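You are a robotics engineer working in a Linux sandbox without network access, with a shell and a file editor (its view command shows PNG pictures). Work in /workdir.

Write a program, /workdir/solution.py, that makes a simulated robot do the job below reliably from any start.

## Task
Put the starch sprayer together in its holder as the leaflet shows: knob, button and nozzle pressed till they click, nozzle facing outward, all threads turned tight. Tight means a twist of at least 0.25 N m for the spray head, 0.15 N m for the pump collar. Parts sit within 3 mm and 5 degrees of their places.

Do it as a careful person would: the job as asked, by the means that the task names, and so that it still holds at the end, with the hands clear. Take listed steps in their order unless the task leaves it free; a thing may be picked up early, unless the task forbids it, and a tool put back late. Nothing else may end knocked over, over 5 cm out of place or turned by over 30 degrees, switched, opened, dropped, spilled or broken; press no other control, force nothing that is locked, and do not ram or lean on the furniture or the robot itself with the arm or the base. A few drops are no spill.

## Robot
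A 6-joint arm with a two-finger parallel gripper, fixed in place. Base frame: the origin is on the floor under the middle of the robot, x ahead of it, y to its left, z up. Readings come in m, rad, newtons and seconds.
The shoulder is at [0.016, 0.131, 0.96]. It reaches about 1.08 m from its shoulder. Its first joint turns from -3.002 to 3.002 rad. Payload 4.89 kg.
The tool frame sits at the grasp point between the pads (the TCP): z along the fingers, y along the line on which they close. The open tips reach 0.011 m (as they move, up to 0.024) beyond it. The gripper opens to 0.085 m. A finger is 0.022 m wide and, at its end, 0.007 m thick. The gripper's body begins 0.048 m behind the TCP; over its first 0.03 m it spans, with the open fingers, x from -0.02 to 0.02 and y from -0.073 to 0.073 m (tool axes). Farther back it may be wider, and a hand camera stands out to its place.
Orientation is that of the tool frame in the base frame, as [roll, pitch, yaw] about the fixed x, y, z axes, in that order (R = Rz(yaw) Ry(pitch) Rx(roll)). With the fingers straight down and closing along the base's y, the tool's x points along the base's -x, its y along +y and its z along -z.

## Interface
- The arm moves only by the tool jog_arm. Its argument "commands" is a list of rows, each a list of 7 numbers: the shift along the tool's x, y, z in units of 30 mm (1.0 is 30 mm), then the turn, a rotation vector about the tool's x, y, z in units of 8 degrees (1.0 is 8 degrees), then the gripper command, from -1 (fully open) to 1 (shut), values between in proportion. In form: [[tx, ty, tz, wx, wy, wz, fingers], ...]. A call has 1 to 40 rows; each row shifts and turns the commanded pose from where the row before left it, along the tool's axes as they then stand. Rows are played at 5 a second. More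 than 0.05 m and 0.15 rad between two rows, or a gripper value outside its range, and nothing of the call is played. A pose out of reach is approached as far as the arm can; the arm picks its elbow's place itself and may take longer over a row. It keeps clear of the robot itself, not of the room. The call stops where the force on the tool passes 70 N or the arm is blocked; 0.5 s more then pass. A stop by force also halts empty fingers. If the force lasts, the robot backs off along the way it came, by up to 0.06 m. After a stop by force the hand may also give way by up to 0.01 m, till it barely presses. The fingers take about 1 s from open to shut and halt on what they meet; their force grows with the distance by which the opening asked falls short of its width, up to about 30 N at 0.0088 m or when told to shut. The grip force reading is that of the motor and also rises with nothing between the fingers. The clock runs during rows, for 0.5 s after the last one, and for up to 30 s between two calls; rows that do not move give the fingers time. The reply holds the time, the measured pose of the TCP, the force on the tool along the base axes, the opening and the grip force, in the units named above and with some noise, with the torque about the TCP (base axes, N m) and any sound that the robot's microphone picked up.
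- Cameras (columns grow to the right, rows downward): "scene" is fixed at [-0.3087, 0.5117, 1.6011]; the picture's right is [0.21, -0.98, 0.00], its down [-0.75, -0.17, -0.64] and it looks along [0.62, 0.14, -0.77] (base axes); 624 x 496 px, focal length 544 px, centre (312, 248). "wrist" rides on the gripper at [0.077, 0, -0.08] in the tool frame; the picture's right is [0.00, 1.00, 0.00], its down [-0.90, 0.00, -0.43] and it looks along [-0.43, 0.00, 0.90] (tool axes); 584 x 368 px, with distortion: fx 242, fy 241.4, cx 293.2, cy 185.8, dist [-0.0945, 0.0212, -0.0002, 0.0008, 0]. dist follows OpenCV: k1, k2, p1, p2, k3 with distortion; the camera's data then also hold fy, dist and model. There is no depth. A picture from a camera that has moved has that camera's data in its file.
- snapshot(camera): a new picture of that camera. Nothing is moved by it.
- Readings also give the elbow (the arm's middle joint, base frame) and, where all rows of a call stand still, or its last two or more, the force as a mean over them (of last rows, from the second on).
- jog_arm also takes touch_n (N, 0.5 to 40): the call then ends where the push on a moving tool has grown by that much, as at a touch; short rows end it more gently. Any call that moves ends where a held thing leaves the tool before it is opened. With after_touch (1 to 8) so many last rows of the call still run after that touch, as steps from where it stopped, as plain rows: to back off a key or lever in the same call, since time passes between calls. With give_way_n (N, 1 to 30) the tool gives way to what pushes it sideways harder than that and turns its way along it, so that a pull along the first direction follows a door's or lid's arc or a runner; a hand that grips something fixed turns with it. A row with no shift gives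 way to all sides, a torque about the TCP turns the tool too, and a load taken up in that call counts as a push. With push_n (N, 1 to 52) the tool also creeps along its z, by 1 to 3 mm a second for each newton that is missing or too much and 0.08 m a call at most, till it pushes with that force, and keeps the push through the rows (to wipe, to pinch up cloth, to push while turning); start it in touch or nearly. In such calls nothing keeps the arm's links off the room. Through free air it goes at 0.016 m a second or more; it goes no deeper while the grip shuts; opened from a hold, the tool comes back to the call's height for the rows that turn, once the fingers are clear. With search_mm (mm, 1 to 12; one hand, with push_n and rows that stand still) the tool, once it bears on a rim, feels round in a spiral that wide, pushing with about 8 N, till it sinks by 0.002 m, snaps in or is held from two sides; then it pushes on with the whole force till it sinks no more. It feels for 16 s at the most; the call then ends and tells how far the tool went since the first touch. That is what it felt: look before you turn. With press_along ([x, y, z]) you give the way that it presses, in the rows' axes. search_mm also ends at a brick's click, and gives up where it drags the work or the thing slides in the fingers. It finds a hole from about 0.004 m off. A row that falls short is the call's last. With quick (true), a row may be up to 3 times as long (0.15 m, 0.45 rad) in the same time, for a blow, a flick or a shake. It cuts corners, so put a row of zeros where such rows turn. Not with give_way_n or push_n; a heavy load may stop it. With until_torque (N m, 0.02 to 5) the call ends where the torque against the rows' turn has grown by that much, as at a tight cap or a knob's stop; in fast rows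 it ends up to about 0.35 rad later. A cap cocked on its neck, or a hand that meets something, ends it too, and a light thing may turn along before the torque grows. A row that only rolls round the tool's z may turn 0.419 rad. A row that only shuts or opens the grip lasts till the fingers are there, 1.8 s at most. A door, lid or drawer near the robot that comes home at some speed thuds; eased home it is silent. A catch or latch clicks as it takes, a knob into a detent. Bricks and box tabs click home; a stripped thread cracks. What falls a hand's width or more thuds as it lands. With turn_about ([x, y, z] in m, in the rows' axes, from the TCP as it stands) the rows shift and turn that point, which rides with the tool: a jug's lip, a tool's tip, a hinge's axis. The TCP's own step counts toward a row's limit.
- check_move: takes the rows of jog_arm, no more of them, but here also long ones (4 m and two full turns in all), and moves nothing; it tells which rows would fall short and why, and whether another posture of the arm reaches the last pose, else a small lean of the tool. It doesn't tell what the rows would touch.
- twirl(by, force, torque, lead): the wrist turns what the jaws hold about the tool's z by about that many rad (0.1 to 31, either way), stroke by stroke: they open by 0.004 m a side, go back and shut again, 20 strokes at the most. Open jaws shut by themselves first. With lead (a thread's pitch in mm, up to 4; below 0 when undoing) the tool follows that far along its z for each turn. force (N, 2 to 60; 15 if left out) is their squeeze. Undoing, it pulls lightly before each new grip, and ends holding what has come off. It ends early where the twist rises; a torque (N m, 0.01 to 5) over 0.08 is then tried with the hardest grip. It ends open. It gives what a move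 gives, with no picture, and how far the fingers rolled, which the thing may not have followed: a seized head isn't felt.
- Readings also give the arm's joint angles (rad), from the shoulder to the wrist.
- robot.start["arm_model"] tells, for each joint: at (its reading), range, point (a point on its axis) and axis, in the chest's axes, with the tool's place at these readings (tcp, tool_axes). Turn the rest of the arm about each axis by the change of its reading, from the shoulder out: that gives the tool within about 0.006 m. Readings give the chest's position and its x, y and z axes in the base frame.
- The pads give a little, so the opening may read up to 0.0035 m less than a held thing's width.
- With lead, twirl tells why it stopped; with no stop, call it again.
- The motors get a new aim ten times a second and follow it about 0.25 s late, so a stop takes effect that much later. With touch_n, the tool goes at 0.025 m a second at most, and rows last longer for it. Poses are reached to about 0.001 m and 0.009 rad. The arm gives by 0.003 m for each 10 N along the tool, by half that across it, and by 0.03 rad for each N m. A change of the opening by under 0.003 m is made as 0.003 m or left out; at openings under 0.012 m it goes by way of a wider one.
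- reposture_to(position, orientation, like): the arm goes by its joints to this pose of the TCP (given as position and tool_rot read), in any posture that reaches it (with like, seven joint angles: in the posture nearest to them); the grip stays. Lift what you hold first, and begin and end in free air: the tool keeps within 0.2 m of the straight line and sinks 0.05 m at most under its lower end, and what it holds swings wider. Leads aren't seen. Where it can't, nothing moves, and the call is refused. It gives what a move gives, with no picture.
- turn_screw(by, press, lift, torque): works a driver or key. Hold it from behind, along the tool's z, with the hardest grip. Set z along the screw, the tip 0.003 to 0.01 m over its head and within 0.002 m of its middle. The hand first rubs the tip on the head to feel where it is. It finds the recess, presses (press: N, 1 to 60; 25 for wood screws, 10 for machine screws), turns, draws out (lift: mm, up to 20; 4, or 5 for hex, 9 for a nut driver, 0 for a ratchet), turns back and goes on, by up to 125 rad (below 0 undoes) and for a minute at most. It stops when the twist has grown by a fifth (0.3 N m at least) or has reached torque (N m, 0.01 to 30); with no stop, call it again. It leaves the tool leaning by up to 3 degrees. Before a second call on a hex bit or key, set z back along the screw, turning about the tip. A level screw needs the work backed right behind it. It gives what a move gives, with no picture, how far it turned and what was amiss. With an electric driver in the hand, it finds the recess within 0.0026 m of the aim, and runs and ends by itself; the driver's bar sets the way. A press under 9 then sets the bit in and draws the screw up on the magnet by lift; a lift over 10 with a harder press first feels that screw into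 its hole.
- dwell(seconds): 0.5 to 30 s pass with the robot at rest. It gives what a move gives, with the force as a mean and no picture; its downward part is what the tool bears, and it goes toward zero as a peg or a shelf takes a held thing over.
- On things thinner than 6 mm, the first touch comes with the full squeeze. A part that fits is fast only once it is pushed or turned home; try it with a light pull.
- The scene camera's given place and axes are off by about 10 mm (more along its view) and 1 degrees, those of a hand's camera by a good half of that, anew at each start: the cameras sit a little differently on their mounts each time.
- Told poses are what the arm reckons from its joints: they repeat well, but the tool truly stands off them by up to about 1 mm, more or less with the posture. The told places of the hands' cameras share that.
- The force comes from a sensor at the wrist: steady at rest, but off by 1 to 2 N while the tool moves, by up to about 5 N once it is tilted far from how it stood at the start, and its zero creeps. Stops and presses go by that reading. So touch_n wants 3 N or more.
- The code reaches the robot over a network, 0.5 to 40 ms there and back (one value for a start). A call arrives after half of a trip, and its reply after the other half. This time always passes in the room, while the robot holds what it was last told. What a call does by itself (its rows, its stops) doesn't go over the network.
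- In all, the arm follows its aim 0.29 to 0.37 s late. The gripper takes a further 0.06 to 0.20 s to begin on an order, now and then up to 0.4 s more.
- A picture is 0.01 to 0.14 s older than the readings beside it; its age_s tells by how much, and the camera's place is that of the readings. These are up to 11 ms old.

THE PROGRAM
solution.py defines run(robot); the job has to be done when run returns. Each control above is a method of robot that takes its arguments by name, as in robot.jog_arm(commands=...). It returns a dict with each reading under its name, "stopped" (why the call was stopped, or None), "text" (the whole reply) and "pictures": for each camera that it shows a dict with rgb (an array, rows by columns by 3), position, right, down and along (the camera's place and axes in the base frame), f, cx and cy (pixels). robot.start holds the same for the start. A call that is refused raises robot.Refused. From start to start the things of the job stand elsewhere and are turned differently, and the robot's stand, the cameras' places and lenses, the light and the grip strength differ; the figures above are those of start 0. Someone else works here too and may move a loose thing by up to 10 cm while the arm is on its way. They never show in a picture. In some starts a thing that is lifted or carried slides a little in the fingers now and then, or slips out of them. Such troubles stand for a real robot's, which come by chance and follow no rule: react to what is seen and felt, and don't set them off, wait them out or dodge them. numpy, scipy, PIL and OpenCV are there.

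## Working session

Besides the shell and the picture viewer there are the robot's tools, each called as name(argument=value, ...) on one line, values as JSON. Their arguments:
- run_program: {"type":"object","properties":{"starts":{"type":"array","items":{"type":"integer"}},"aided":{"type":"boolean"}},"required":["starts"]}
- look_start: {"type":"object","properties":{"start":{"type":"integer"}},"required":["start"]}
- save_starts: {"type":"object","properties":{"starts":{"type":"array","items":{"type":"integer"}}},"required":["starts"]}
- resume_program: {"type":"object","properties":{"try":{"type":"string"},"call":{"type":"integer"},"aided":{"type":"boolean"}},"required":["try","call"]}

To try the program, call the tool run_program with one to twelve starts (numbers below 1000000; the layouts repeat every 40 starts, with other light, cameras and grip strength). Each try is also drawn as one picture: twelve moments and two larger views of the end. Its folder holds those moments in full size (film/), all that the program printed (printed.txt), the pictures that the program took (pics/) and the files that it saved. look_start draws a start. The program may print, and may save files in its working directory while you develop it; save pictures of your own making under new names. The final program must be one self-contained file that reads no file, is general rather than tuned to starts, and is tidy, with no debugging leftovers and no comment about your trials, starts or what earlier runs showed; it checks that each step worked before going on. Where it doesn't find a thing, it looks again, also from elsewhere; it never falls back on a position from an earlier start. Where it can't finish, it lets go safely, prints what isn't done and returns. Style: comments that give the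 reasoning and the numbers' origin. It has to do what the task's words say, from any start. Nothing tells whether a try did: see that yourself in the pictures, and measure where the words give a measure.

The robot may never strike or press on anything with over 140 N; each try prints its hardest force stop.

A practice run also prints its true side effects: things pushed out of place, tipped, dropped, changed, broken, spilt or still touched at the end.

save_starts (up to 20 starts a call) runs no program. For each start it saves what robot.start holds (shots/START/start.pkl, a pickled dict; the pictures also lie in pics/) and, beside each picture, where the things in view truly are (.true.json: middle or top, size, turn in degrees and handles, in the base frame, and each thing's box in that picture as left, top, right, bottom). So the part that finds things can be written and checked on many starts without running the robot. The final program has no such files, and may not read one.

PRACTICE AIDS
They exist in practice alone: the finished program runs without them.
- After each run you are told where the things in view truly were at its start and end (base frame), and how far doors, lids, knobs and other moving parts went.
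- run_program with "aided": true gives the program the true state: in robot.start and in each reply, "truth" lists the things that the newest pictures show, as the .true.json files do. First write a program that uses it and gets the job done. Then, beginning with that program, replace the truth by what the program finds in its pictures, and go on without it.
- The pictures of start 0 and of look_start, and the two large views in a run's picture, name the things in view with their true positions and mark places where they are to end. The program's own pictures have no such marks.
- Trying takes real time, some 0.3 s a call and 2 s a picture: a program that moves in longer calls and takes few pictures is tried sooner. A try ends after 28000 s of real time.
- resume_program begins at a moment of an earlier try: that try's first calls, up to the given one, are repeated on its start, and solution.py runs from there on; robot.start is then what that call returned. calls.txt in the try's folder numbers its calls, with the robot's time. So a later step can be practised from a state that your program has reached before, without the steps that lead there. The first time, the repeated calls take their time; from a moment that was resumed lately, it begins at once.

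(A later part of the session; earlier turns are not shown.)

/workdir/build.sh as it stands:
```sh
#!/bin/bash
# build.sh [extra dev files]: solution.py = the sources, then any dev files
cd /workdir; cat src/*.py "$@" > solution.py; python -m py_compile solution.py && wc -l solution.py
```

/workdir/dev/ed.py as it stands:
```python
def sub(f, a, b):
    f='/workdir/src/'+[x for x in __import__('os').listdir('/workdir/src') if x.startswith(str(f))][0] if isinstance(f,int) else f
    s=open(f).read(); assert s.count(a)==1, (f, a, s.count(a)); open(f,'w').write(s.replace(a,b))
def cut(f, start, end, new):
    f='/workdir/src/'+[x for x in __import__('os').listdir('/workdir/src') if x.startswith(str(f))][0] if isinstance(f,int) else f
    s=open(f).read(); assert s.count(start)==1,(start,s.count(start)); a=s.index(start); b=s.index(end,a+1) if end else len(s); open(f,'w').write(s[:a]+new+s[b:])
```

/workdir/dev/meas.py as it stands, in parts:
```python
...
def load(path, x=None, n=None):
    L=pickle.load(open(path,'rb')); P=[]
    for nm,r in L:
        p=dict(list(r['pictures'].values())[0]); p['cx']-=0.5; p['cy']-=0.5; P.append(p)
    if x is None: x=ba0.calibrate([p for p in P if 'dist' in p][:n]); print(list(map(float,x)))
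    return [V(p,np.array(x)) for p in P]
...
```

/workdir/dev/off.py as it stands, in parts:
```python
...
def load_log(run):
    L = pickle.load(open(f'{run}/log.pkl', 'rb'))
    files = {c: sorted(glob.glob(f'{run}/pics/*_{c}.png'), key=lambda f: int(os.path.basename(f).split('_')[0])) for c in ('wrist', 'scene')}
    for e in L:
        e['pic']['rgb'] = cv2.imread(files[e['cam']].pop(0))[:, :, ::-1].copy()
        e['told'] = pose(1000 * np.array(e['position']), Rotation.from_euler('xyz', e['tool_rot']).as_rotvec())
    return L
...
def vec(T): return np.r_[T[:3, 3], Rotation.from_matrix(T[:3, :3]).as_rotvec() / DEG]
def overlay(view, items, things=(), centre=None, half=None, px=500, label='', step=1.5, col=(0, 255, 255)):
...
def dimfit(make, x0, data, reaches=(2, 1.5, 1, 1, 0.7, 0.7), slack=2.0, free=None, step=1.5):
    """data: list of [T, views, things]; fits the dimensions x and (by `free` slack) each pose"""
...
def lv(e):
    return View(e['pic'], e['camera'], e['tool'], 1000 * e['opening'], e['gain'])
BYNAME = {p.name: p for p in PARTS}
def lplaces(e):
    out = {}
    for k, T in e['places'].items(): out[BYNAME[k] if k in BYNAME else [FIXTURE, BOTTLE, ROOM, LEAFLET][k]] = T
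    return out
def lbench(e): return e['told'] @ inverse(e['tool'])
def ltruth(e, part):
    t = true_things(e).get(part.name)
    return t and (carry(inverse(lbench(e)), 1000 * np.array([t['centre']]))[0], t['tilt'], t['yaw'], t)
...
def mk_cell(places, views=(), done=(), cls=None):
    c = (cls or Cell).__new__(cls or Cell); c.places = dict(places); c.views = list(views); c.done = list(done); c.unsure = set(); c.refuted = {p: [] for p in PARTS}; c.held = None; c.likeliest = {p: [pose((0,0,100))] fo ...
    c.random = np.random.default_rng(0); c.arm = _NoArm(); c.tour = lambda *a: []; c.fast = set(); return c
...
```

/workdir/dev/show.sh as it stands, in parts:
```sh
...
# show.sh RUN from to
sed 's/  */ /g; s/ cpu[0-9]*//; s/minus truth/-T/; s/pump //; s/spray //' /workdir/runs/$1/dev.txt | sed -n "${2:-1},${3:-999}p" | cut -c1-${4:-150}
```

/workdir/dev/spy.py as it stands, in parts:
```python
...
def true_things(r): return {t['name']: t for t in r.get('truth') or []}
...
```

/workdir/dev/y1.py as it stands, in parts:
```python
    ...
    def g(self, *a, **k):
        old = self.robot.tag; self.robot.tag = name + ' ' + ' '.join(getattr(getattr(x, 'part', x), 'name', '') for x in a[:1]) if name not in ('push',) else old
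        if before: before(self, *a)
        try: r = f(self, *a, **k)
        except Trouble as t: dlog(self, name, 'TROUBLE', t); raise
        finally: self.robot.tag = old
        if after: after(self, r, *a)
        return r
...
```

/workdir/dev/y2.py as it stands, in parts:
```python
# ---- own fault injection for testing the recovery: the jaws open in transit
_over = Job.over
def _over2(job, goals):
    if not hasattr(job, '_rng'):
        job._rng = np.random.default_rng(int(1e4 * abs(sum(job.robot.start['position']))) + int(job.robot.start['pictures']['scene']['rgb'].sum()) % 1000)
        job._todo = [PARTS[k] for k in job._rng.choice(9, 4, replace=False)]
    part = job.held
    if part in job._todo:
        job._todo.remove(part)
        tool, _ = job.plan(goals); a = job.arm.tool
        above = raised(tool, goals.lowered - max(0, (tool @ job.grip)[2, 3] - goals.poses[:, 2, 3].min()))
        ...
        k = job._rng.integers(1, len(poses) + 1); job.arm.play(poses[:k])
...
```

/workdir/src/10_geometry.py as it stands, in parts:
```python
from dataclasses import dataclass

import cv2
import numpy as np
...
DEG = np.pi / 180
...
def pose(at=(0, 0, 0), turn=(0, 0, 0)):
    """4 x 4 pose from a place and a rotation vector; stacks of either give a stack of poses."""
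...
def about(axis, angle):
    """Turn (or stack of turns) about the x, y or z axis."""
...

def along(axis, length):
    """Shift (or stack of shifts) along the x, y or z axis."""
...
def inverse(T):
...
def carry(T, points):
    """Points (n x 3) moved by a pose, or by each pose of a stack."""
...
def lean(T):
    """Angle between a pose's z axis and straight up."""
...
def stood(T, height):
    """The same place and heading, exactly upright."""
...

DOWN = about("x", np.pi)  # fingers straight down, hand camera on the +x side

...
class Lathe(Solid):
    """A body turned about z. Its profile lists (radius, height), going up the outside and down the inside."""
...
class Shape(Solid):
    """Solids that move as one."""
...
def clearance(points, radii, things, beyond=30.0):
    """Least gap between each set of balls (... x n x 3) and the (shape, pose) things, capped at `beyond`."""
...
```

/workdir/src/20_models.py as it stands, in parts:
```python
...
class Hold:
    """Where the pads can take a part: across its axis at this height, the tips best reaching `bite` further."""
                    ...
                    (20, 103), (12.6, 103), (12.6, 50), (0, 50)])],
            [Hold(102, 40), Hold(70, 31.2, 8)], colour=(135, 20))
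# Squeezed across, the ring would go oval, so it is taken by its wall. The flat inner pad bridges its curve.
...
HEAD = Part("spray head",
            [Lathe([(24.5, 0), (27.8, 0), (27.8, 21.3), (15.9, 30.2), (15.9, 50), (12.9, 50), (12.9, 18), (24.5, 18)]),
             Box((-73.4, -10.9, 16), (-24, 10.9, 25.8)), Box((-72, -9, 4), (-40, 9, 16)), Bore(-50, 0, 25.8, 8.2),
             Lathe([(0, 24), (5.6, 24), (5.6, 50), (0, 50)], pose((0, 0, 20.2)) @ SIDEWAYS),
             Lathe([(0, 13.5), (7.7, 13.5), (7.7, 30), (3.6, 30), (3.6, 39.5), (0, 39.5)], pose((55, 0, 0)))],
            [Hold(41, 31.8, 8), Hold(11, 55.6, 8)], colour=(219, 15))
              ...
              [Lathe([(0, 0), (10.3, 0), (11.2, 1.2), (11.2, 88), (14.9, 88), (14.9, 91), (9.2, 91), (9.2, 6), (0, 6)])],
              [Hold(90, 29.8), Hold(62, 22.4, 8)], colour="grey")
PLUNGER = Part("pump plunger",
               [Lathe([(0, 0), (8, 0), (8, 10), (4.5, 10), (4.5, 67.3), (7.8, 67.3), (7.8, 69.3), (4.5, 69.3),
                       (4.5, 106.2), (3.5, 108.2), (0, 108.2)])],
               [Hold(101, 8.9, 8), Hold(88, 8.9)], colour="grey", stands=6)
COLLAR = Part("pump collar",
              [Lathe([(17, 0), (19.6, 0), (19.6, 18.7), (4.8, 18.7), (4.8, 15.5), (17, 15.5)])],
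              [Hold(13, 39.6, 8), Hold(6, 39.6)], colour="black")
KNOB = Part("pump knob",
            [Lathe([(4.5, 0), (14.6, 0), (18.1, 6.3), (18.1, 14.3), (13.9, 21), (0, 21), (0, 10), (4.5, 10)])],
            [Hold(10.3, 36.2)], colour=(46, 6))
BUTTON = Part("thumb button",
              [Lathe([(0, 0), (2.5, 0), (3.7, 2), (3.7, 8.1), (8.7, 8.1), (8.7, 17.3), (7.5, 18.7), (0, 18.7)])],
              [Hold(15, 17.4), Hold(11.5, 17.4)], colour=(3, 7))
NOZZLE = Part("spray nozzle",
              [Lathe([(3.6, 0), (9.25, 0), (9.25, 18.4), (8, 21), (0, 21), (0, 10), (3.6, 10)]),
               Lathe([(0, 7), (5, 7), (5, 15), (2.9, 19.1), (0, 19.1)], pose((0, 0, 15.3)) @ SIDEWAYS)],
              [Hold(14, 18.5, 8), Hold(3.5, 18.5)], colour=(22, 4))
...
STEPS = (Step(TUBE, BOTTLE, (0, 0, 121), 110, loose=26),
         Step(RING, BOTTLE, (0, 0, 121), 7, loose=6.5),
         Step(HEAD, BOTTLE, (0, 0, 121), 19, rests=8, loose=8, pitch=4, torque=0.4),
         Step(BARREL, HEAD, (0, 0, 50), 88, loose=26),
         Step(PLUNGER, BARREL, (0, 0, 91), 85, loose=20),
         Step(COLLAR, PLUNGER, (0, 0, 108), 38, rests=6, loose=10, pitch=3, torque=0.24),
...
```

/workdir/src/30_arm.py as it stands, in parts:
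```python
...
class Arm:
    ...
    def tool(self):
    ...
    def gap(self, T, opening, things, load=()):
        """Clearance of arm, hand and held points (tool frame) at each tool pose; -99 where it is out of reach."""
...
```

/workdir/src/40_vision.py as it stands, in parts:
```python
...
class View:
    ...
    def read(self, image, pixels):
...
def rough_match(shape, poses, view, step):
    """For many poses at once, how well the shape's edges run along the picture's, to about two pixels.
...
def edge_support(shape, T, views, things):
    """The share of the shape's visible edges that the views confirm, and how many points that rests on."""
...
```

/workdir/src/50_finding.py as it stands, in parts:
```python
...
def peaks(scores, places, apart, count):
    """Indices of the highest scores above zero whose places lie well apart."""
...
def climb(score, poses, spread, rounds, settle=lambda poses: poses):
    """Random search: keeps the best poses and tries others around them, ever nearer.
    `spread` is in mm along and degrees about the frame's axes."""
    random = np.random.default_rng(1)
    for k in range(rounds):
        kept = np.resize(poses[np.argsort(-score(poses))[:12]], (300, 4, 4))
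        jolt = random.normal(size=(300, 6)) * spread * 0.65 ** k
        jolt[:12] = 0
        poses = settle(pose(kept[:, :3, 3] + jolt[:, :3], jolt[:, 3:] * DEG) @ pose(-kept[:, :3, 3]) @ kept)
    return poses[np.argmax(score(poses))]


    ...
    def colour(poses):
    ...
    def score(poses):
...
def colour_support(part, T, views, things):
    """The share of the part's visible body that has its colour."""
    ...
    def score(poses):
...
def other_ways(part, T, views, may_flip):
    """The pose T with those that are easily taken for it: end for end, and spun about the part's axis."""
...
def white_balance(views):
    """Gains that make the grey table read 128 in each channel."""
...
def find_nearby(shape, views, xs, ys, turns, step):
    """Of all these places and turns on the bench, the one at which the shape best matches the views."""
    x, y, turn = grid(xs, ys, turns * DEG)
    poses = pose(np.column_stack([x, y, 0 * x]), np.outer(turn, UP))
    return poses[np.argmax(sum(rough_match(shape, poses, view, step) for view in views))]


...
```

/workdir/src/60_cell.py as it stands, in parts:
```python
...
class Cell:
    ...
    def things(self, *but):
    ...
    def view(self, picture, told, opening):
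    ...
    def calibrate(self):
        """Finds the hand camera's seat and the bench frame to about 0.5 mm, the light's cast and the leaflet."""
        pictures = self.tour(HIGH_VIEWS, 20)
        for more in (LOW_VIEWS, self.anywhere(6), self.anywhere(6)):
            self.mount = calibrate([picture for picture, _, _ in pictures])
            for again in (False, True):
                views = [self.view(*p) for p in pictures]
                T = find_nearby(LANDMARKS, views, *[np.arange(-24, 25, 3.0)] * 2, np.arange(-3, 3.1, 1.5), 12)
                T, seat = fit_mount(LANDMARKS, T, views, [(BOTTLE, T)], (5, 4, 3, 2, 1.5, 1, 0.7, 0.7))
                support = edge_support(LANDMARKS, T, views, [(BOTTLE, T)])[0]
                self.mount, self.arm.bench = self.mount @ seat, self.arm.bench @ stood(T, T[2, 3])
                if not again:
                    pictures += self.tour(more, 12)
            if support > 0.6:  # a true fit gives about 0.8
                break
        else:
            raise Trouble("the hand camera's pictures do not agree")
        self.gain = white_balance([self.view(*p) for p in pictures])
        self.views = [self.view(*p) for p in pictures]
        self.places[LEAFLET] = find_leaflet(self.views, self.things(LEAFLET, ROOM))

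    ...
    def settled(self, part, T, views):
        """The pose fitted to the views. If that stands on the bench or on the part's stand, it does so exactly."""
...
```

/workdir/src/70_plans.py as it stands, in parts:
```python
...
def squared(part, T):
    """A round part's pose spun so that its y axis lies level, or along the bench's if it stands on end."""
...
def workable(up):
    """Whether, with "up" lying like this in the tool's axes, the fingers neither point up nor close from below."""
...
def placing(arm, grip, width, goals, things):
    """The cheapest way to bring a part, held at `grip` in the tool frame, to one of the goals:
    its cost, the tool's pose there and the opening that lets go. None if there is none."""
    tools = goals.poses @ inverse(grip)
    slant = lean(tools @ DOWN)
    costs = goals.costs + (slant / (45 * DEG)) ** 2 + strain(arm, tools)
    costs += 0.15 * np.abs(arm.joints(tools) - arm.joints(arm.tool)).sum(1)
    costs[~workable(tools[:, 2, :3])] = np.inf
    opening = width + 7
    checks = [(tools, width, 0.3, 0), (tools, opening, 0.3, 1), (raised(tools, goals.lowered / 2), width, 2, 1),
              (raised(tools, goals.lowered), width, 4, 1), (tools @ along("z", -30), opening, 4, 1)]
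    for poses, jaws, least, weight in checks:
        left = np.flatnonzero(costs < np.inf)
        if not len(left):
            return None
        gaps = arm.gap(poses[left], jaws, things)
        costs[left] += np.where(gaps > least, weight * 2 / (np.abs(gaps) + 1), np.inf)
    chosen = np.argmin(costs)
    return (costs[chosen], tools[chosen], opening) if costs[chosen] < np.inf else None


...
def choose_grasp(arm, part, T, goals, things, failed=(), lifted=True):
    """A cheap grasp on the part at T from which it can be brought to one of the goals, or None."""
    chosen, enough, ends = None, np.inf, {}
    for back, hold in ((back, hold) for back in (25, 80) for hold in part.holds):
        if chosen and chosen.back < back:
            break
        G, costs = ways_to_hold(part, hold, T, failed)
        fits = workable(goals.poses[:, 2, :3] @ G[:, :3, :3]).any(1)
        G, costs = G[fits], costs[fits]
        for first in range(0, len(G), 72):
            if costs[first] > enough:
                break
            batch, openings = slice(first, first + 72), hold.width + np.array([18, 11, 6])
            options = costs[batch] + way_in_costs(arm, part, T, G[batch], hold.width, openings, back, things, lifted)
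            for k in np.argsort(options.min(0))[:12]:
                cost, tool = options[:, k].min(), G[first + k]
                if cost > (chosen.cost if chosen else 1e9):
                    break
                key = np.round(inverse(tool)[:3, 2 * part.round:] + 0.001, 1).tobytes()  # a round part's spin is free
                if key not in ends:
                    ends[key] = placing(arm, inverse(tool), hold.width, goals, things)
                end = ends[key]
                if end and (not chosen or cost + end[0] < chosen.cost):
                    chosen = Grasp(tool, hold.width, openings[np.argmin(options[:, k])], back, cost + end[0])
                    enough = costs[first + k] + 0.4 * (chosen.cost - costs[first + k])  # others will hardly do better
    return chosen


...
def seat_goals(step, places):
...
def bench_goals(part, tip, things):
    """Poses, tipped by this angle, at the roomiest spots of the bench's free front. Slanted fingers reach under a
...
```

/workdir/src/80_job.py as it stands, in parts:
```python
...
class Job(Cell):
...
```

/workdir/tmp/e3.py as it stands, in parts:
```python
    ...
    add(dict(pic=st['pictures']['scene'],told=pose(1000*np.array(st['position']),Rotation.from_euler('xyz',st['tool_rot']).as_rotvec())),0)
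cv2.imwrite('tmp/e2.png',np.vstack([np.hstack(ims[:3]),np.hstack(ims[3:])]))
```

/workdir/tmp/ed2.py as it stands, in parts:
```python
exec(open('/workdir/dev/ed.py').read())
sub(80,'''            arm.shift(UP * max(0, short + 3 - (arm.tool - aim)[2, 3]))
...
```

```bash
cd /workdir; cat > tmp/ed3.py <<'EOF'
exec(open('/workdir/dev/ed.py').read())
sub(10,'''DOWN = about(''','''def in_batches(function, poses):
    """A function's results for many poses, worked out a few hundred at a time to spare the memory."""
    return np.concatenate([function(some) for some in np.array_split(poses, len(poses) // 400 + 1)])


DOWN = about(''')
sub(50,'''    colours = np.concatenate([colour(some) for some in np.array_split(poses, 50)])
    for k in peaks(colours, carry(poses, np.array([[-150.0, 0, 0], [0, 0, 0]])).reshape(-1, 6), 70, 12):''','''    ends = carry(poses, np.array([[-150.0, 0, 0], [0, 0, 0]])).reshape(-1, 6)  # of the rack and the holder
    for k in peaks(in_batches(colour, poses), ends, 70, 12):''')
sub(50,'''    return poses[np.argmax(sum(rough_match(shape, poses, view, step) for view in views))]''','''    return poses[np.argmax(in_batches(lambda some: sum(rough_match(shape, some, view, step) for view in views), poses))]''')
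sub(50,'''        kept = np.resize(poses[np.argsort(-score(poses))[:12]], (300, 4, 4))''','''        kept = np.resize(poses[np.argsort(-in_batches(score, poses))[:12]], (300, 4, 4))''')
sub(70,'''        gaps = arm.gap(poses[left], jaws, things)''','''        gaps = in_batches(partial(arm.gap, opening=jaws, things=things), poses[left])''')
sub(10,"from dataclasses import dataclass\n","from dataclasses import dataclass\nfrom functools import partial\n")
sub(70,'''    chosen, enough, ends = None, np.inf, {}
''','''    chosen, enough, ends = None, np.inf, {}
    ups = np.unique(goals.poses[:, 2, :3].round(3), axis=0)
''')
sub(70,"workable(goals.poses[:, 2, :3] @ G[:, :3, :3]).any(1)","workable(ups @ G[:, :3, :3]).any(1)")
sub(20,"[Hold(102, 40), Hold(70, 31.2, 8)]","[Hold(102, 40), Hold(70, 31.2, 8), Hold(26, 7.4), Hold(5, 23.6)]")
sub(20,"[Hold(90, 29.8), Hold(62, 22.4, 8)]","[Hold(90, 29.8), Hold(62, 22.4, 8), Hold(38, 22.4, 8), Hold(14, 22.4, 8)]")
sub(20,'[Hold(101, 8.9, 8), Hold(88, 8.9)], colour="grey", stands=6)','[Hold(101, 8.9, 8), Hold(88, 8.9), Hold(50, 8.9), Hold(28, 8.9), Hold(5, 16)], colour="grey", stands=6)')
sub(60,'''        self.gain = white_balance([self.view(*p) for p in pictures])
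''','''        self.gain = white_balance([self.view(*p) for p in pictures[:6]])
''')
EOF
python3 tmp/ed3.py; cat > tmp/e6.py <<'EOF'
exec(open('/workdir/dev/off.py').read())
L=pickle.load(open('runs/027_start238/log.pkl','rb')); e=[e for e in L if 'places' in e][-1]
e['told']=pose(1000*np.array(e['position']),Rotation.from_euler('xyz',e['tool_rot']).as_rotvec())
class R: pass
r=R(); r.start=dict(position=e['position'],tool_rot=e['tool_rot'],opening=.085,wrist_force=[0,0,0],stopped=None); job=Job(r); job.arm.bench=lbench(e); job.places=lplaces(e)
T=squared(PLUNGER,job.places[PLUNGER]); th=job.things(PLUNGER); print(vec(T), clearance(carry(T,PLUNGER.skin),0,th))
for tip in (None,0,90,180):
    t=time.time(); g=choose_grasp(job.arm,PLUNGER,T,seat_goals(STEPS[4],job.places) if tip is None else bench_goals(PLUNGER,tip*DEG,th),th)
    print(tip,g and (g.cost,g.opening,g.back,vec(T@g.tool),lean(T@g.tool@DOWN)/DEG, g.tool[:3,3]),'%.0fs'%(time.time()-t),flush=True)
EOF
OMP_NUM_THREADS=1 timeout 400 python3 tmp/e6.py;  OMP_NUM_THREADS=1 timeout 100 python3 dev/replay.py 027_start238 312
```

```text
[ -98.06   42.26    5.82  -83.28   -0.79 -158.49] -0.7704026128105319
None None 11s
0 (np.float64(9.12252572662784), np.float64(19.9), 25, array([ -79.9 ,   42.6 ,   40.57, -178.41,   -1.68,  -22.79]), np.float64(14.560288227878154), array([18.31, -0.  , 34.67])) 3s
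90 (np.float64(7.843403095378485), np.float64(26.9), 25, array([ -69.08,   42.81,   51.88, -171.56,   -1.62,  -53.37]), np.float64(34.560288227878075), array([21.49, -0.  , 50.  ])) 3s
180 None 3s
1 find_the_bench  peak 218 now 122 cpu 2
6 calibrate  peak 175 now 119 cpu 3
24 calibrate  peak 270 now 270 cpu 5
33  peak 408 now 408 cpu 20
end at 54 snapshot jog_arm peak 418 now 418 cpu 22
```

```bash
cd /workdir; ./build.sh dev/spy.py dev/y1.py dev/y2.py
```

```text
1886 solution.py
```

run_program(starts=[254,240,242,247,249,251,252,255], aided=true)

```text
start 254: the program ran to its end; ended at 1087 s after 538 calls; force stops 0; side effects: none; picture: runs/028_start254/film.png
truly, at the start (base frame, m): dip tube middle [0.437, 0.326, 0.791], turned -138.0 degrees; sealing ring middle [0.622, 0.262, 0.756], turned -45.0 degrees; pump barrel middle [0.529, 0.291, 0.785], turned 36.0 degrees; pump plunger middle [0.583, 0.59, 0.8], turned -45.0 degrees; spray head middle [0.697, 0.492, 0.765], turned 78.0 degrees; pump collar middle [0.525, 0.438, 0.749], turned 129.0 degrees; pump knob middle [0.779, 0.288, 0.75], turned 34.0 degrees; thumb button middle [0.398, 0.538, 0.749], turned 139.0 degrees; spray nozzle middle [0.391, 0.455, 0.75], turned 161.0 degrees; starch bottle middle [0.605, 0.4, 0.803], turned -45.0 degrees
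truly, at the end (base frame, m): dip tube middle [0.615, 0.007, 0.756], turned 132.0 degrees; sealing ring middle [0.622, 0.262, 0.756], turned -45.0 degrees; pump barrel middle [0.582, 0.273, 0.763], turned 37.0 degrees; pump plunger middle [0.583, 0.59, 0.8], turned -45.0 degrees; spray head middle [0.697, 0.492, 0.765], turned 78.0 degrees; pump collar middle [0.525, 0.438, 0.749], turned 129.0 degrees; pump knob middle [0.779, 0.288, 0.75], turned 34.0 degrees; thumb button middle [0.398, 0.538, 0.749], turned 139.0 degrees; spray nozzle middle [0.391, 0.455, 0.75], turned 161.0 degrees; starch bottle middle [0.605, 0.4, 0.803], turned -45.0 degrees; blue plug middle [0.457, 0.64, 0.746], turned -45.0 degrees; leaflet middle [0.844, 0.611, 0.873], turned -45.0 degrees; brown plug middle [0.41, 0.687, 0.746], turned -45.0 degrees; brown lead middle [0.335, 0.66, 0.743]
the dip tube left the fingers
the dip tube left the fingers
the dip tube left the fingers
the dip tube is not where it was thought to be
the dip tube is not where it was thought to be
the dip tube is not where it was thought to be
the hand can't get at the dip tube
the dip tube is not where it was thought to be
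the hand can't get at the dip tube
the hand can't get at the dip tube
the hand can't get at the dip tube
the hand can't get at the dip tube
the hand can't get at the dip tube
the hand can't get at the dip tube
the hand can't get at the dip tube
the hand can't get at the dip tube
the dip tube would not go home
not done: dip tube, sealing ring, spray head, pump barrel, pump plunger, pump collar, pump knob, thumb button, spray nozzle
cpu 431 s, 538 calls, 129 pictures

start 240: the program ran to its end; ended at 468 s after 273 calls; force stops 0; side effects: sp seal on the floor; picture: runs/028_start240/film.png
truly, at the start (base frame, m): dip tube middle [0.217, 0.594, 0.791], turned -116.0 degrees; sealing ring middle [0.305, 0.675, 0.756], turned 0.0 degrees; pump barrel middle [0.14, 0.903, 0.785], turned 106.0 degrees; pump plunger middle [0.045, 0.88, 0.8], turned 0.0 degrees; spray head middle [0.256, 0.886, 0.765], turned -10.0 degrees; pump collar middle [0.39, 0.767, 0.749], turned 13.0 degrees; pump knob middle [0.41, 0.641, 0.75], turned -19.0 degrees; thumb button middle [0.112, 0.564, 0.749], turned -69.0 degrees
truly, at the end (base frame, m): dip tube middle [0.195, 0.759, 0.803], turned -31.0 degrees; pump barrel middle [0.14, 0.903, 0.785], turned 106.0 degrees; pump plunger middle [0.045, 0.88, 0.8], turned 0.0 degrees; spray head middle [0.256, 0.886, 0.765], turned -10.0 degrees; pump collar middle [0.39, 0.767, 0.749], turned 13.0 degrees; pump knob middle [0.41, 0.641, 0.75], turned -19.0 degrees; thumb button middle [0.112, 0.564, 0.749], turned -69.0 degrees; spray nozzle middle [0.325, 0.787, 0.75], turned 32.0 degrees; starch bottle middle [0.195, 0.759, 0.803], turned 0.0 degrees; blue plug middle [-0.08, 0.826, 0.746], turned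 0.0 degrees; leaflet middle [0.188, 1.061, 0.873], turned 2.0 degrees; brown plug middle [-0.146, 0.826, 0.746], turned 0.0 degrees; brown lead middle [-0.18, 0.753, 0.743]
the dip tube left the fingers
the dip tube is fitted
the sealing ring left the fingers
the sealing ring is nowhere to be seen
the sealing ring is nowhere to be seen
the sealing ring would not go home
not done: sealing ring, spray head, pump barrel, pump plunger, pump collar, pump knob, thumb button, spray nozzle
cpu 78 s, 273 calls, 67 pictures

start 242: the program ran to its end; ended at 1618 s after 919 calls; force stops 0; side effects: none; picture: runs/028_start242/film.png
truly, at the start (base frame, m): dip tube middle [0.327, 0.737, 0.791], turned 86.0 degrees; sealing ring middle [0.355, 0.629, 0.756], turned 2.0 degrees; pump barrel middle [0.251, 0.604, 0.785], turned -55.0 degrees; pump plunger middle [0.095, 0.83, 0.8], turned 0.0 degrees; spray head middle [0.263, 0.843, 0.765], turned 18.0 degrees; pump collar middle [0.456, 0.704, 0.749], turned -3.0 degrees; pump knob middle [0.38, 0.547, 0.75], turned -62.0 degrees; thumb button middle [0.084, 0.635, 0.749], turned -50.0 degrees; spray nozzle middle [0.182, 0.579, 0.75], turned 3.0 degrees
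truly, at the end (base frame, m): spray head middle [0.24, 0.711, 0.867], turned -3.0 degrees; pump collar middle [0.246, 0.711, 0.889], turned 71.0 degrees; pump knob middle [0.246, 0.711, 0.919], turned -46.0 degrees; thumb button middle [0.196, 0.713, 0.87], turned -125.0 degrees; spray nozzle middle [0.305, 0.708, 0.883], turned -2.0 degrees; starch bottle middle [0.246, 0.711, 0.803], turned 0.0 degrees; blue plug middle [-0.03, 0.776, 0.746], turned 0.0 degrees; leaflet middle [0.265, 1.029, 0.873], turned 0.0 degrees; brown plug middle [-0.096, 0.776, 0.746], turned 0.0 degrees; brown lead middle [-0.13, 0.703, 0.743]
the dip tube left the fingers
moving the dip tube to a free spot
the dip tube is fitted
the sealing ring left the fingers
the sealing ring is fitted
the spray head is fitted
the pump barrel left the fingers
the pump barrel is fitted
the pump plunger is fitted
the pump collar left the fingers
the pump collar catches 16 mm over its seat
the pump collar left the fingers
moving the pump collar to a free spot
the pump collar is fitted
the pump knob is fitted
the thumb button is fitted
the spray nozzle is fitted
the sprayer is put together
cpu 108 s, 919 calls, 145 pictures

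start 247: the program ran to its end; ended at 4356 s after 1873 calls; force stops 0; side effects: none; picture: runs/028_start247/film.png
truly, at the start (base frame, m): dip tube middle [0.194, 0.481, 0.791], turned -64.0 degrees; sealing ring middle [0.405, 0.575, 0.756], turned 0.0 degrees; pump barrel middle [0.048, 0.576, 0.785], turned -177.0 degrees; pump plunger middle [0.145, 0.78, 0.8], turned 0.0 degrees; spray head middle [0.328, 0.792, 0.765], turned -4.0 degrees; pump collar middle [0.434, 0.712, 0.749], turned 100.0 degrees; pump knob middle [0.522, 0.766, 0.75], turned 35.0 degrees; thumb button middle [0.488, 0.617, 0.749], turned 127.0 degrees; spray nozzle middle [0.28, 0.45, 0.75], turned -4.0 degrees; starch bottle middle [0.295, 0.66, 0.803], turned 0.0 degrees; blue plug middle [0.02, 0.726, 0.746], turned 0.0 degrees
truly, at the end (base frame, m): pump barrel middle [0.296, 0.66, 0.85], turned 66.0 degrees; pump plunger middle [0.296, 0.66, 0.864], turned 15.0 degrees; spray head middle [0.29, 0.66, 0.867], turned 4.0 degrees; pump collar middle [0.415, 0.411, 0.749], turned -84.0 degrees; pump knob middle [0.522, 0.766, 0.75], turned 35.0 degrees; thumb button middle [0.488, 0.617, 0.749], turned 127.0 degrees; spray nozzle middle [0.28, 0.45, 0.75], turned -4.0 degrees; starch bottle middle [0.296, 0.66, 0.803], turned 0.0 degrees; blue plug middle [0.02, 0.726, 0.746], turned 0.0 degrees; leaflet middle [0.346, 0.964, 0.873], turned 3.0 degrees; brown plug middle [-0.046, 0.726, 0.746], turned 0.0 degrees; brown lead middle [-0.08, 0.653, 0.743]
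the dip tube is fitted
the sealing ring left the fingers
the sealing ring is fitted
the spray head left the fingers
the spray head is fitted
the pump barrel is fitted
the pump plunger is fitted
the pump collar left the fingers
the pump collar catches 17 mm over its seat
the pump collar catches 17 mm over its seat
the pump collar catches 17 mm over its seat
the pump collar catches 18 mm over its seat
the pump collar catches 17 mm over its seat
the pump collar left the fingers
the pump collar catches 17 mm over its seat
the pump collar catches 17 mm over its seat
the pump collar catches 18 mm over its seat
the pump collar catches 17 mm over its seat
the pump collar catches 17 mm over its seat
the pump collar left the fingers
the pump collar catches 17 mm over its seat
the pump collar catches 17 mm over its seat
the pump collar catches 17 mm over its seat
the pump collar would not go home
not done: pump collar, pump knob, thumb button, spray nozzle
cpu 112 s, 1873 calls, 247 pictures

start 249: the program ran to its end; ended at 1467 s after 870 calls; force stops 0; side effects: sp nozzle on the floor; picture: runs/028_start249/film.png
truly, at the start (base frame, m): dip tube middle [0.049, 0.857, 0.791], turned -177.0 degrees; sealing ring middle [0.355, 0.625, 0.756], turned 0.0 degrees; pump barrel middle [0.273, 0.836, 0.785], turned -53.0 degrees; pump plunger middle [0.095, 0.83, 0.8], turned 0.0 degrees; spray head middle [0.39, 0.767, 0.765], turned -7.0 degrees; pump collar middle [0.187, 0.816, 0.749], turned -1.0 degrees; pump knob middle [0.309, 0.52, 0.75], turned 72.0 degrees; thumb button middle [0.195, 0.886, 0.749], turned -37.0 degrees; spray nozzle middle [0.144, 0.604, 0.75], turned 128.0 degrees
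truly, at the end (base frame, m): spray head middle [0.24, 0.71, 0.867], turned 2.0 degrees; pump collar middle [0.245, 0.71, 0.889], turned -33.0 degrees; pump knob middle [0.245, 0.71, 0.919], turned 21.0 degrees; thumb button middle [0.195, 0.709, 0.87], turned -22.0 degrees; starch bottle middle [0.245, 0.71, 0.803], turned 1.0 degrees; blue plug middle [-0.031, 0.776, 0.746], turned 0.0 degrees; leaflet middle [0.265, 1.029, 0.873], turned 0.0 degrees; brown plug middle [-0.096, 0.776, 0.746], turned 0.0 degrees; brown lead middle [-0.13, 0.703, 0.743]
the dip tube left the fingers
the dip tube is fitted
the sealing ring is fitted
the spray head is fitted
the pump barrel is fitted
the pump plunger left the fingers
the pump plunger is fitted
the pump collar is fitted
the pump knob left the fingers
moving the pump knob to a free spot
the pump knob is fitted
the thumb button is fitted
the spray nozzle left the fingers
the spray nozzle is not where it was thought to be
the spray nozzle is not where it was thought to be
the hand can't get at the spray nozzle
the hand can't get at the spray nozzle
the hand can't get at the spray nozzle
the hand can't get at the spray nozzle
the hand can't get at the spray nozzle
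the hand can't get at the spray nozzle
the hand can't get at the spray nozzle
the hand can't get at the spray nozzle
the hand can't get at the spray nozzle
the hand can't get at the spray nozzle
the hand can't get at the spray nozzle
the hand can't get at the spray nozzle
the hand can't get at the spray nozzle
the spray nozzle would not go home
not done: spray nozzle
cpu 209 s, 870 calls, 155 pictures

start 251: the program ran to its end; ended at 1077 s after 694 calls; force stops 0; side effects: none; picture: runs/028_start251/film.png
truly, at the start (base frame, m): dip tube middle [0.154, 0.538, 0.791], turned 38.0 degrees; sealing ring middle [0.355, 0.675, 0.756], turned 0.0 degrees; pump barrel middle [0.024, 0.905, 0.785], turned 84.0 degrees; pump plunger middle [0.095, 0.88, 0.8], turned 0.0 degrees; spray head middle [0.443, 0.777, 0.765], turned -150.0 degrees; pump collar middle [0.275, 0.62, 0.749], turned -97.0 degrees; pump knob middle [0.377, 0.528, 0.75], turned -145.0 degrees; thumb button middle [0.136, 0.659, 0.749], turned -99.0 degrees; spray nozzle middle [0.155, 0.608, 0.75], turned -140.0 degrees
truly, at the end (base frame, m): spray head middle [0.239, 0.76, 0.867], turned 3.0 degrees; pump collar middle [0.245, 0.76, 0.889], turned -91.0 degrees; pump knob middle [0.245, 0.76, 0.919], turned -130.0 degrees; thumb button middle [0.195, 0.758, 0.87], turned -80.0 degrees; spray nozzle middle [0.304, 0.763, 0.883], turned 2.0 degrees; starch bottle middle [0.245, 0.76, 0.803], turned 1.0 degrees; blue plug middle [-0.03, 0.826, 0.746], turned 0.0 degrees; leaflet middle [0.26, 1.062, 0.873], turned 3.0 degrees; brown plug middle [-0.096, 0.826, 0.746], turned 0.0 degrees; brown lead middle [-0.13, 0.753, 0.743]
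the dip tube is fitted
the sealing ring left the fingers
the sealing ring is fitted
the spray head is fitted
the pump barrel is fitted
the pump plunger is fitted
the pump collar is fitted
the pump knob left the fingers
the pump knob is fitted
the thumb button left the fingers
the thumb button is fitted
the spray nozzle left the fingers
moving the spray nozzle to a free spot
the spray nozzle is fitted
the sprayer is put together
cpu 62 s, 694 calls, 112 pictures

start 252: the program ran to its end; ended at 1177 s after 696 calls; force stops 0; side effects: sp button on the floor; picture: runs/028_start252/film.png
truly, at the start (base frame, m): dip tube middle [0.151, 0.544, 0.791], turned -145.0 degrees; sealing ring middle [0.355, 0.675, 0.756], turned 0.0 degrees; pump barrel middle [0.043, 0.894, 0.785], turned 45.0 degrees; pump plunger middle [0.095, 0.88, 0.8], turned 0.0 degrees; spray head middle [0.372, 0.815, 0.765], turned 66.0 degrees; pump collar middle [0.474, 0.911, 0.749], turned 179.0 degrees; pump knob middle [0.334, 0.553, 0.75], turned -150.0 degrees; thumb button middle [0.466, 0.811, 0.749], turned 68.0 degrees; spray nozzle middle [0.182, 0.914, 0.75], turned 21.0 degrees; starch bottle middle [0.245, 0.76, 0.803], turned 0.0 degrees
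truly, at the end (base frame, m): spray head middle [0.239, 0.76, 0.867], turned 1.0 degrees; pump collar middle [0.245, 0.76, 0.889], turned 180.0 degrees; pump knob middle [0.245, 0.759, 0.919], turned -136.0 degrees; spray nozzle middle [0.182, 0.914, 0.75], turned 21.0 degrees; starch bottle middle [0.245, 0.76, 0.803], turned 2.0 degrees; blue plug middle [-0.03, 0.826, 0.746], turned 0.0 degrees; leaflet middle [0.291, 1.064, 0.873], turned -2.0 degrees; brown plug middle [-0.096, 0.826, 0.746], turned 0.0 degrees; brown lead middle [-0.13, 0.753, 0.743]
the dip tube left the fingers
the dip tube is fitted
the sealing ring left the fingers
the sealing ring is fitted
the spray head is fitted
the pump barrel is fitted
the pump plunger is fitted
the pump collar is fitted
the pump knob is fitted
the thumb button left the fingers
the thumb button is not where it was thought to be
the thumb button is not where it was thought to be
the thumb button is nowhere to be seen
the thumb button is nowhere to be seen
the thumb button would not go home
not done: thumb button, spray nozzle
cpu 90 s, 696 calls, 135 pictures

start 255: the program ran to its end; ended at 1137 s after 534 calls; force stops 0; side effects: none; picture: runs/028_start255/film.png
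truly, at the start (base frame, m): dip tube middle [0.093, 0.532, 0.791], turned 170.0 degrees; sealing ring middle [0.255, 0.575, 0.756], turned 0.0 degrees; pump barrel middle [-0.007, 0.49, 0.785], turned -76.0 degrees; pump plunger middle [-0.005, 0.78, 0.8], turned 0.0 degrees; spray head middle [0.28, 0.732, 0.765], turned -41.0 degrees; pump collar middle [0.266, 0.467, 0.749], turned -42.0 degrees; pump knob middle [0.323, 0.63, 0.75], turned -8.0 degrees; thumb button middle [0.052, 0.604, 0.749], turned -8.0 degrees; spray nozzle middle [0.11, 0.784, 0.75], turned -18.0 degrees; starch bottle middle [0.145, 0.66, 0.803], turned 0.0 degrees; blue plug middle [-0.13, 0.726, 0.746], turned 0.0 degrees
truly, at the end (base frame, m): pump barrel middle [0.144, 0.66, 0.85], turned 179.0 degrees; pump plunger middle [0.045, 0.745, 0.748], turned 167.0 degrees; spray head middle [0.139, 0.66, 0.867], turned 1.0 degrees; pump collar middle [0.266, 0.467, 0.749], turned -42.0 degrees; pump knob middle [0.323, 0.63, 0.75], turned -8.0 degrees; thumb button middle [0.052, 0.604, 0.749], turned -8.0 degrees; spray nozzle middle [0.11, 0.784, 0.75], turned -18.0 degrees; starch bottle middle [0.145, 0.66, 0.803], turned 1.0 degrees; leaflet middle [0.135, 0.944, 0.873], turned -5.0 degrees; blue plug middle [-0.13, 0.726, 0.746], turned 0.0 degrees; brown plug middle [-0.196, 0.726, 0.746], turned 0.0 degrees; brown lead middle [-0.23, 0.653, 0.743]
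the dip tube left the fingers
the dip tube is fitted
the sealing ring is fitted
the spray head is fitted
the pump barrel left the fingers
the pump barrel is fitted
the pump plunger left the fingers
the hand can't get at the pump plunger
the hand can't get at the pump plunger
the hand can't get at the pump plunger
the hand can't get at the pump plunger
no clear way for the arm
no clear way for the arm
no clear way for the arm
no clear way for the arm
the hand can't get at the pump plunger
no clear way for the arm
no clear way for the arm
the hand can't get at the pump plunger
no clear way for the arm
the hand can't get at the pump plunger
the hand can't get at the pump plunger
the pump plunger would not go home
not done: pump plunger, pump collar, pump knob, thumb button, spray nozzle
cpu 502 s, 534 calls, 100 pictures
```

```bash
cd /workdir; for s in 254 240 242 247 249 251 252 255; do echo == $s; grep -A3 "INJECT" runs/028_start$s/dev.txt | grep "INJECT\|stock" | sed 's/  */ /g; s/ cpu[0-9]*//' | cut -c1-120; done; echo; grep -n "collar" runs/028_start247/dev.txt | head -12 | sed 's/  */ /g; s/ cpu[0-9]*//' | cut -c1-150
```

```text
== 254
[60 84s] INJECT drop dip tube [ -65. -171. 105.]
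[83 113s] stock 6 tube:-58,-157,13/86
== 240
[61 87s] INJECT drop dip tube [ 22. -167. 105.]
[85 117s] stock 6 tube:42,-164,12/86
[158 235s] INJECT drop sealing ring [ 66. -51. 130.]
[233 367s] stock 18 ring:LOST
== 242
[60 88s] INJECT drop dip tube [ 54. 17. 128.]
[83 118s] stock 6 tube:82,101,14/86
[194 302s] INJECT drop sealing ring [ 21. -17. 134.]
[217 333s] stock 6 ring:87,-13,-0/0
[340 556s] INJECT drop pump barrel [ 3. -80. 162.]
[363 588s] stock 6 barrel:37,-158,12/89
[483 791s] INJECT drop pump collar [103. -3. 162.]
[506 824s] stock 6 collar:100,-44,27/144
== 247
[108 165s] INJECT drop sealing ring [ 65. -51. 130.]
[131 197s] stock 6 ring:78,-25,-0/0
[200 287s] INJECT drop spray head [ 38. 132. 125.]
[223 319s] stock 6 head:24,119,-0/0
[393 640s] INJECT drop pump collar [ 93. 34. 173.]
[416 674s] stock 6 collar:44,96,18/173
== 249
[60 90s] INJECT drop dip tube [-175. 130. 127.]
[83 121s] stock 6 tube:-254,72,12/86
[291 492s] INJECT drop pump plunger [-22. 17. 168.]
[314 525s] stock 6 plunger:-102,74,12/92
[448 806s] INJECT drop pump knob [ 18. -55. 184.]
[471 838s] stock 6 knob:19,-354,21/176
[629 1061s] INJECT drop spray nozzle [-19. -54. 206.]
[652 1090s] stock 6 nozzle:-343,73,9/65
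== 251
[103 156s] INJECT drop sealing ring [ 21. -17. 134.]
[123 183s] stock 5 ring:42,-63,16/54
[392 678s] INJECT drop pump knob [ 52. -94. 166.]
[412 704s] stock 5 knob:33,-79,0/0
[487 801s] INJECT drop thumb button [-62. -23. 140.]
[508 830s] stock 5 button:-293,7,20/162
[582 932s] INJECT drop spray nozzle [ -6. -62. 205.]
[602 958s] stock 5 nozzle:-77,-221,2/38
== 252
[59 80s] INJECT drop dip tube [-35. -82. 133.]
[79 107s] stock 5 tube:11,-225,13/86 knob:93,-224,0/0
[152 224s] INJECT drop sealing ring [ -0. -1. 136.]
[173 253s] stock 5 ring:-1,1,121/11 knob:93,-224,0/0
[499 852s] INJECT drop thumb button [ 16. -62. 224.]
[553 938s] stock 15 button:-319,151,77/122
== 255
[61 93s] INJECT drop dip tube [ -54. -128. 105.]
[84 126s] stock 6 tube:-359,-101,65/116
[256 450s] INJECT drop pump barrel [ -95. -106. 162.]
[279 482s] stock 6 barrel:-67,-153,13/89
[351 608s] INJECT drop pump plunger [-23. 16. 169.]
[374 641s] stock 6 plunger:-98,99,9/90

3:[33 43s] stock 9 tube:-101,-179,-0/0 ring:110,-85,13/0 head:38,132,0/0 barrel:-247,-84,0/0 plunger:-150,120,6/0 collar:139,52,0/0 knob:227,107,0/0 b
80:[381 620s] inspect pump collar 139.3 52.0 0.0 0.0 -0.0 16.4 q 0.48 | minus truth [ 0.1 -0.2 -0.2] tilt 0/0 yaw 16/100
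81:[381 620s] pick pump collar tilt 0 cost 2.4 open 58 w 40
85:[393 640s] INJECT drop pump collar [ 93. 34. 173.]
86:[397 647s] insert TROUBLE the pump collar left the fingers
88:[416 674s] stock 6 collar:44,96,18/173
89:[431 698s] inspect pump collar 41.0 95.2 0.0 -0.0 0.0 172.2 q 0.41 | minus truth [-0.2 0.1 -0.2] tilt 0/180 yaw 172/-28
90:[431 698s] pick pump collar tilt 0 cost 2.5 open 58 w 40
114:[497 917s] insert TROUBLE the pump collar catches 17 mm over its seat
119:[526 955s] stock 6 collar:119,-250,0/0
120:[541 978s] inspect pump collar 119.1 -249.2 0.0 -0.0 0.0 -20.0 q 0.43 
121:[541 978s] pick pump collar tilt 0 cost 2.4 open 58 w 40
```

```bash
cd /workdir; cat > tmp/e7.py <<'EOF'
exec(open('/workdir/dev/off.py').read())
import re
for run in sorted(glob.glob('runs/02[3-8]_*')):
    if not os.path.exists(run+'/calls.pkl'): continue
    txt=open(run+'/dev.txt').read().split('\n'); C=pickle.load(open(run+'/calls.pkl','rb')); L=pickle.load(open(run+'/log.pkl','rb'))
    ee=[e for e in L if 'camera' in e]
    if not ee: continue
    e=ee[-1]; bench=pose(1000*np.array(e['position']),Rotation.from_euler('xyz',e['tool_rot']).as_rotvec())@inverse(e['tool'])
    seen=set()
    for i,l in enumerate(txt):
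        m=re.match(r'\[(\d+) .*TROUBLE the (.*) left the fingers',l)
        if m and m.group(1) not in seen:
            seen.add(m.group(1)); n=int(m.group(1)); inj='INJECT' in txt[i-1] or 'INJECT' in txt[i-2]
            r=C[n-1][4]; p=carry(inverse(bench),1000*np.array([r['position']]))[0]
            after=None
            for e in L:
                if n<e['n']<n+40 and true_things(e).get(m.group(2)):
                    t=true_things(e)[m.group(2)]; after=(carry(inverse(bench),1000*np.array([t['centre']]))[0].round(),t['tilt']); break
            print(run[5:],'inj ' if inj else 'REAL',m.group(2),'tool',p.round(),'->',after)
EOF
timeout 300 python3 tmp/e7.py
```

```text
023_start214 REAL spray head tool [ 165. -251.  142.] -> (array([ 164., -243.,   26.]), 0)
024_start235 REAL spray head tool [ 92.  61. 187.] -> (array([116.,  87.,  26.]), 0)
024_start235 REAL spray nozzle tool [ -56. -220.  103.] -> (array([-134., -268.,    9.]), 90)
025_start238 REAL sealing ring tool [ 12. -13. 161.] -> (array([145.,  93.,   3.]), 0)
025_start238 REAL pump collar tool [  -6. -106.  198.] -> (array([   6., -160.,    9.]), 0)
025_start238 REAL pump knob tool [224.  52. 112.] -> (array([270.,  30.,  10.]), 0)
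025_start46 REAL dip tube tool [  0.   1. 154.] -> (array([-1., -1., 62.]), 0)
025_start46 REAL pump barrel tool [-268.  -24.  193.] -> (array([-287.,   71.,   12.]), 88)
025_start46 REAL spray nozzle tool [153.   4. 165.] -> (array([162., 135.,   7.]), 90)Traceback (most recent call last):
  File "/workdir/tmp/e7.py", line 5, in <module>
    txt=open(run+'/dev.txt').read().split('\n'); C=pickle.load(open(run+'/calls.pkl','rb')); L=pickle.load(open(run+'/log.pkl','rb'))
        ~~~~^^^^^^^^^^^^^^^^
FileNotFoundError: [Errno 2] No such file or directory: 'runs/026_start238/dev.txt'
```

```bash
cd /workdir; cat > tmp/e8.py <<'EOF'
exec(open('/workdir/dev/off.py').read())
L=load_log('runs/028_start247'); E=[e for e in L if e['tag']=='inspect pump collar' and e['n']>416]
ims=[]
for g in range(0,12,3):
    V=[lv(e) for e in E[g:g+3]]; P=lplaces(E[g]); c=mk_cell(P); T=P[COLLAR]; T=stood(T,0)
    for j,W in enumerate(other_ways(COLLAR,T,V,True)):
        S=c.settled(COLLAR,W,V); print(g,vec(S),edge_support(COLLAR,S,V,c.things(COLLAR)),colour_support(COLLAR,S,V,c.things(COLLAR)))
        if g<6: ims.append(np.hstack([overlay(v,[(COLLAR,S)],centre=T[:3,3]+(0,0,10),half=32,px=280,step=3) for v in V]))
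cv2.imwrite('tmp/e2.png',np.vstack([np.hstack(ims[:2]),np.hstack(ims[2:])]))
EOF
timeout 300 python3 tmp/e8.py
```

```text
0 [ 41.02  95.22   0.    -0.     0.   172.04] (np.float64(0.6203865340016939), 393) 0.7182516
0 [  42.12   95.92   18.18  -12.2  -176.82    2.37] (np.float64(0.480200099694616), 568) 0.7626156
3 [ 119.14 -249.18    0.     -0.      0.    -20.01] (np.float64(0.5838479638328222), 398) 0.8240258
3 [ 119.09 -249.19   18.82 -177.25   31.26    1.05] (np.float64(0.5086216147574081), 625) 0.84052384
6 [ 118.91 -249.41    0.      0.     -0.     -0.29] (np.float64(0.5604815943824786), 397) 0.8559094
6 [ 118.86 -249.39   18.82 -179.      0.48    0.75] (np.float64(0.5161621650550018), 626) 0.8557923
9 [ 119.83 -249.67    0.      0.      0.      0.06] (np.float64(0.6197005349240504), 398) 0.84046096
9 [ 119.79 -249.68   18.82 -179.38   -0.07    0.73] (np.float64(0.5382006910580457), 627) 0.8697047
```

View /workdir/tmp/e2.png

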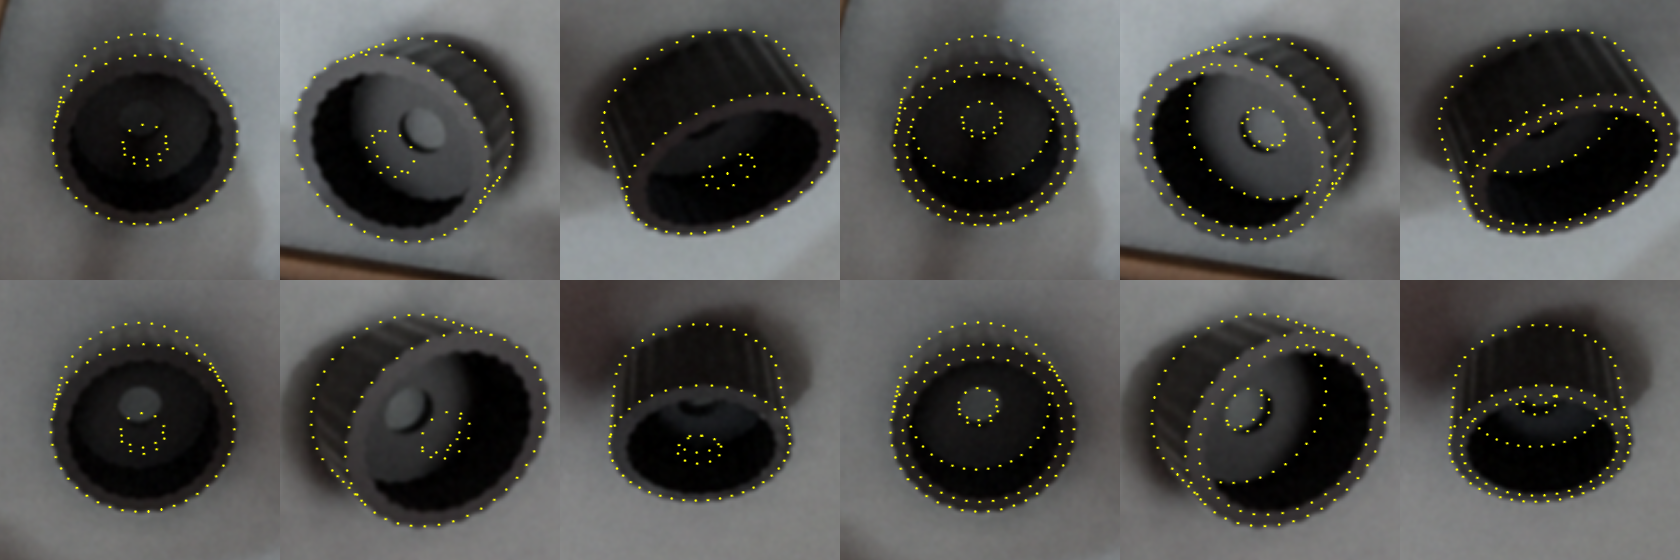

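```bash
cd /workdir; cat > tmp/e9.py <<'EOF'
exec(open('/workdir/dev/off.py').read())
L=load_log('runs/028_start247'); E=[e for e in L if e['tag']=='inspect pump collar' and e['n']>416]
data=[]
for g in range(0,15,3):
    V=[lv(e) for e in E[g:g+3]]; P=lplaces(E[g]); c=mk_cell(P); T=stood(P[COLLAR],0); T=c.settled(COLLAR,T,V)
    data.append([T@along('z',18.7)@DOWN,V,c.things(COLLAR)])
mk=lambda ri,ro,h,rh,d:Shape(Lathe([(ri,0),(ro,0),(ro,h),(rh,h),(rh,d),(ri,d)]))
x=dimfit(mk,(16,19.6,18.7,4.8,15.5),data,free=(1,1,.5,1,1,.01)); print(x,[edge_support(mk(*x),d[0],d[1],d[2]) for d in data])
# other parts seen upside down or lying in the drop runs
ims=[]
for run in sorted(glob.glob('runs/028_*')):
    L=load_log(run); seen=set()
    for i,e in enumerate(L):
        if e['tag'].startswith('inspect') and 'places' in e:
            p=BYNAME[e['tag'][8:]]; t=ltruth(e,p)
            nxt=[f for f in L[i:] if f['tag']!=e['tag'] and 'places' in f][:1]
            if t and t[1]>30 and p.name not in seen and nxt and p in lplaces(nxt[0]) and p in (KNOB,NOZZLE,BUTTON,COLLAR,HEAD):
                seen.add(p.name); T=lplaces(nxt[0])[p]
                ims+= [overlay(lv(f),[(p,T)],centre=t[0],half=30,px=260,step=2.5,label='%s %d/%d'%(run[-3:],t[1],lean(T)/DEG)) for f in L[i:i+3] if 'camera' in f]
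while len(ims)%6: ims.append(ims[0]*0)
cv2.imwrite('tmp/e2.png',np.vstack([np.hstack(ims[k:k+6]) for k in range(0,len(ims),6)]))
EOF
timeout 300 python3 tmp/e9.py
```

```text
[16.09 19.63 17.93  4.99 14.81] [(np.float64(0.7305999247424193), 602), (np.float64(0.7064254947600835), 607), (np.float64(0.6969936696303776), 605), (np.float64(0.7495395859451569), 605), (np.float64(0.7435919964649588), 608)]
```

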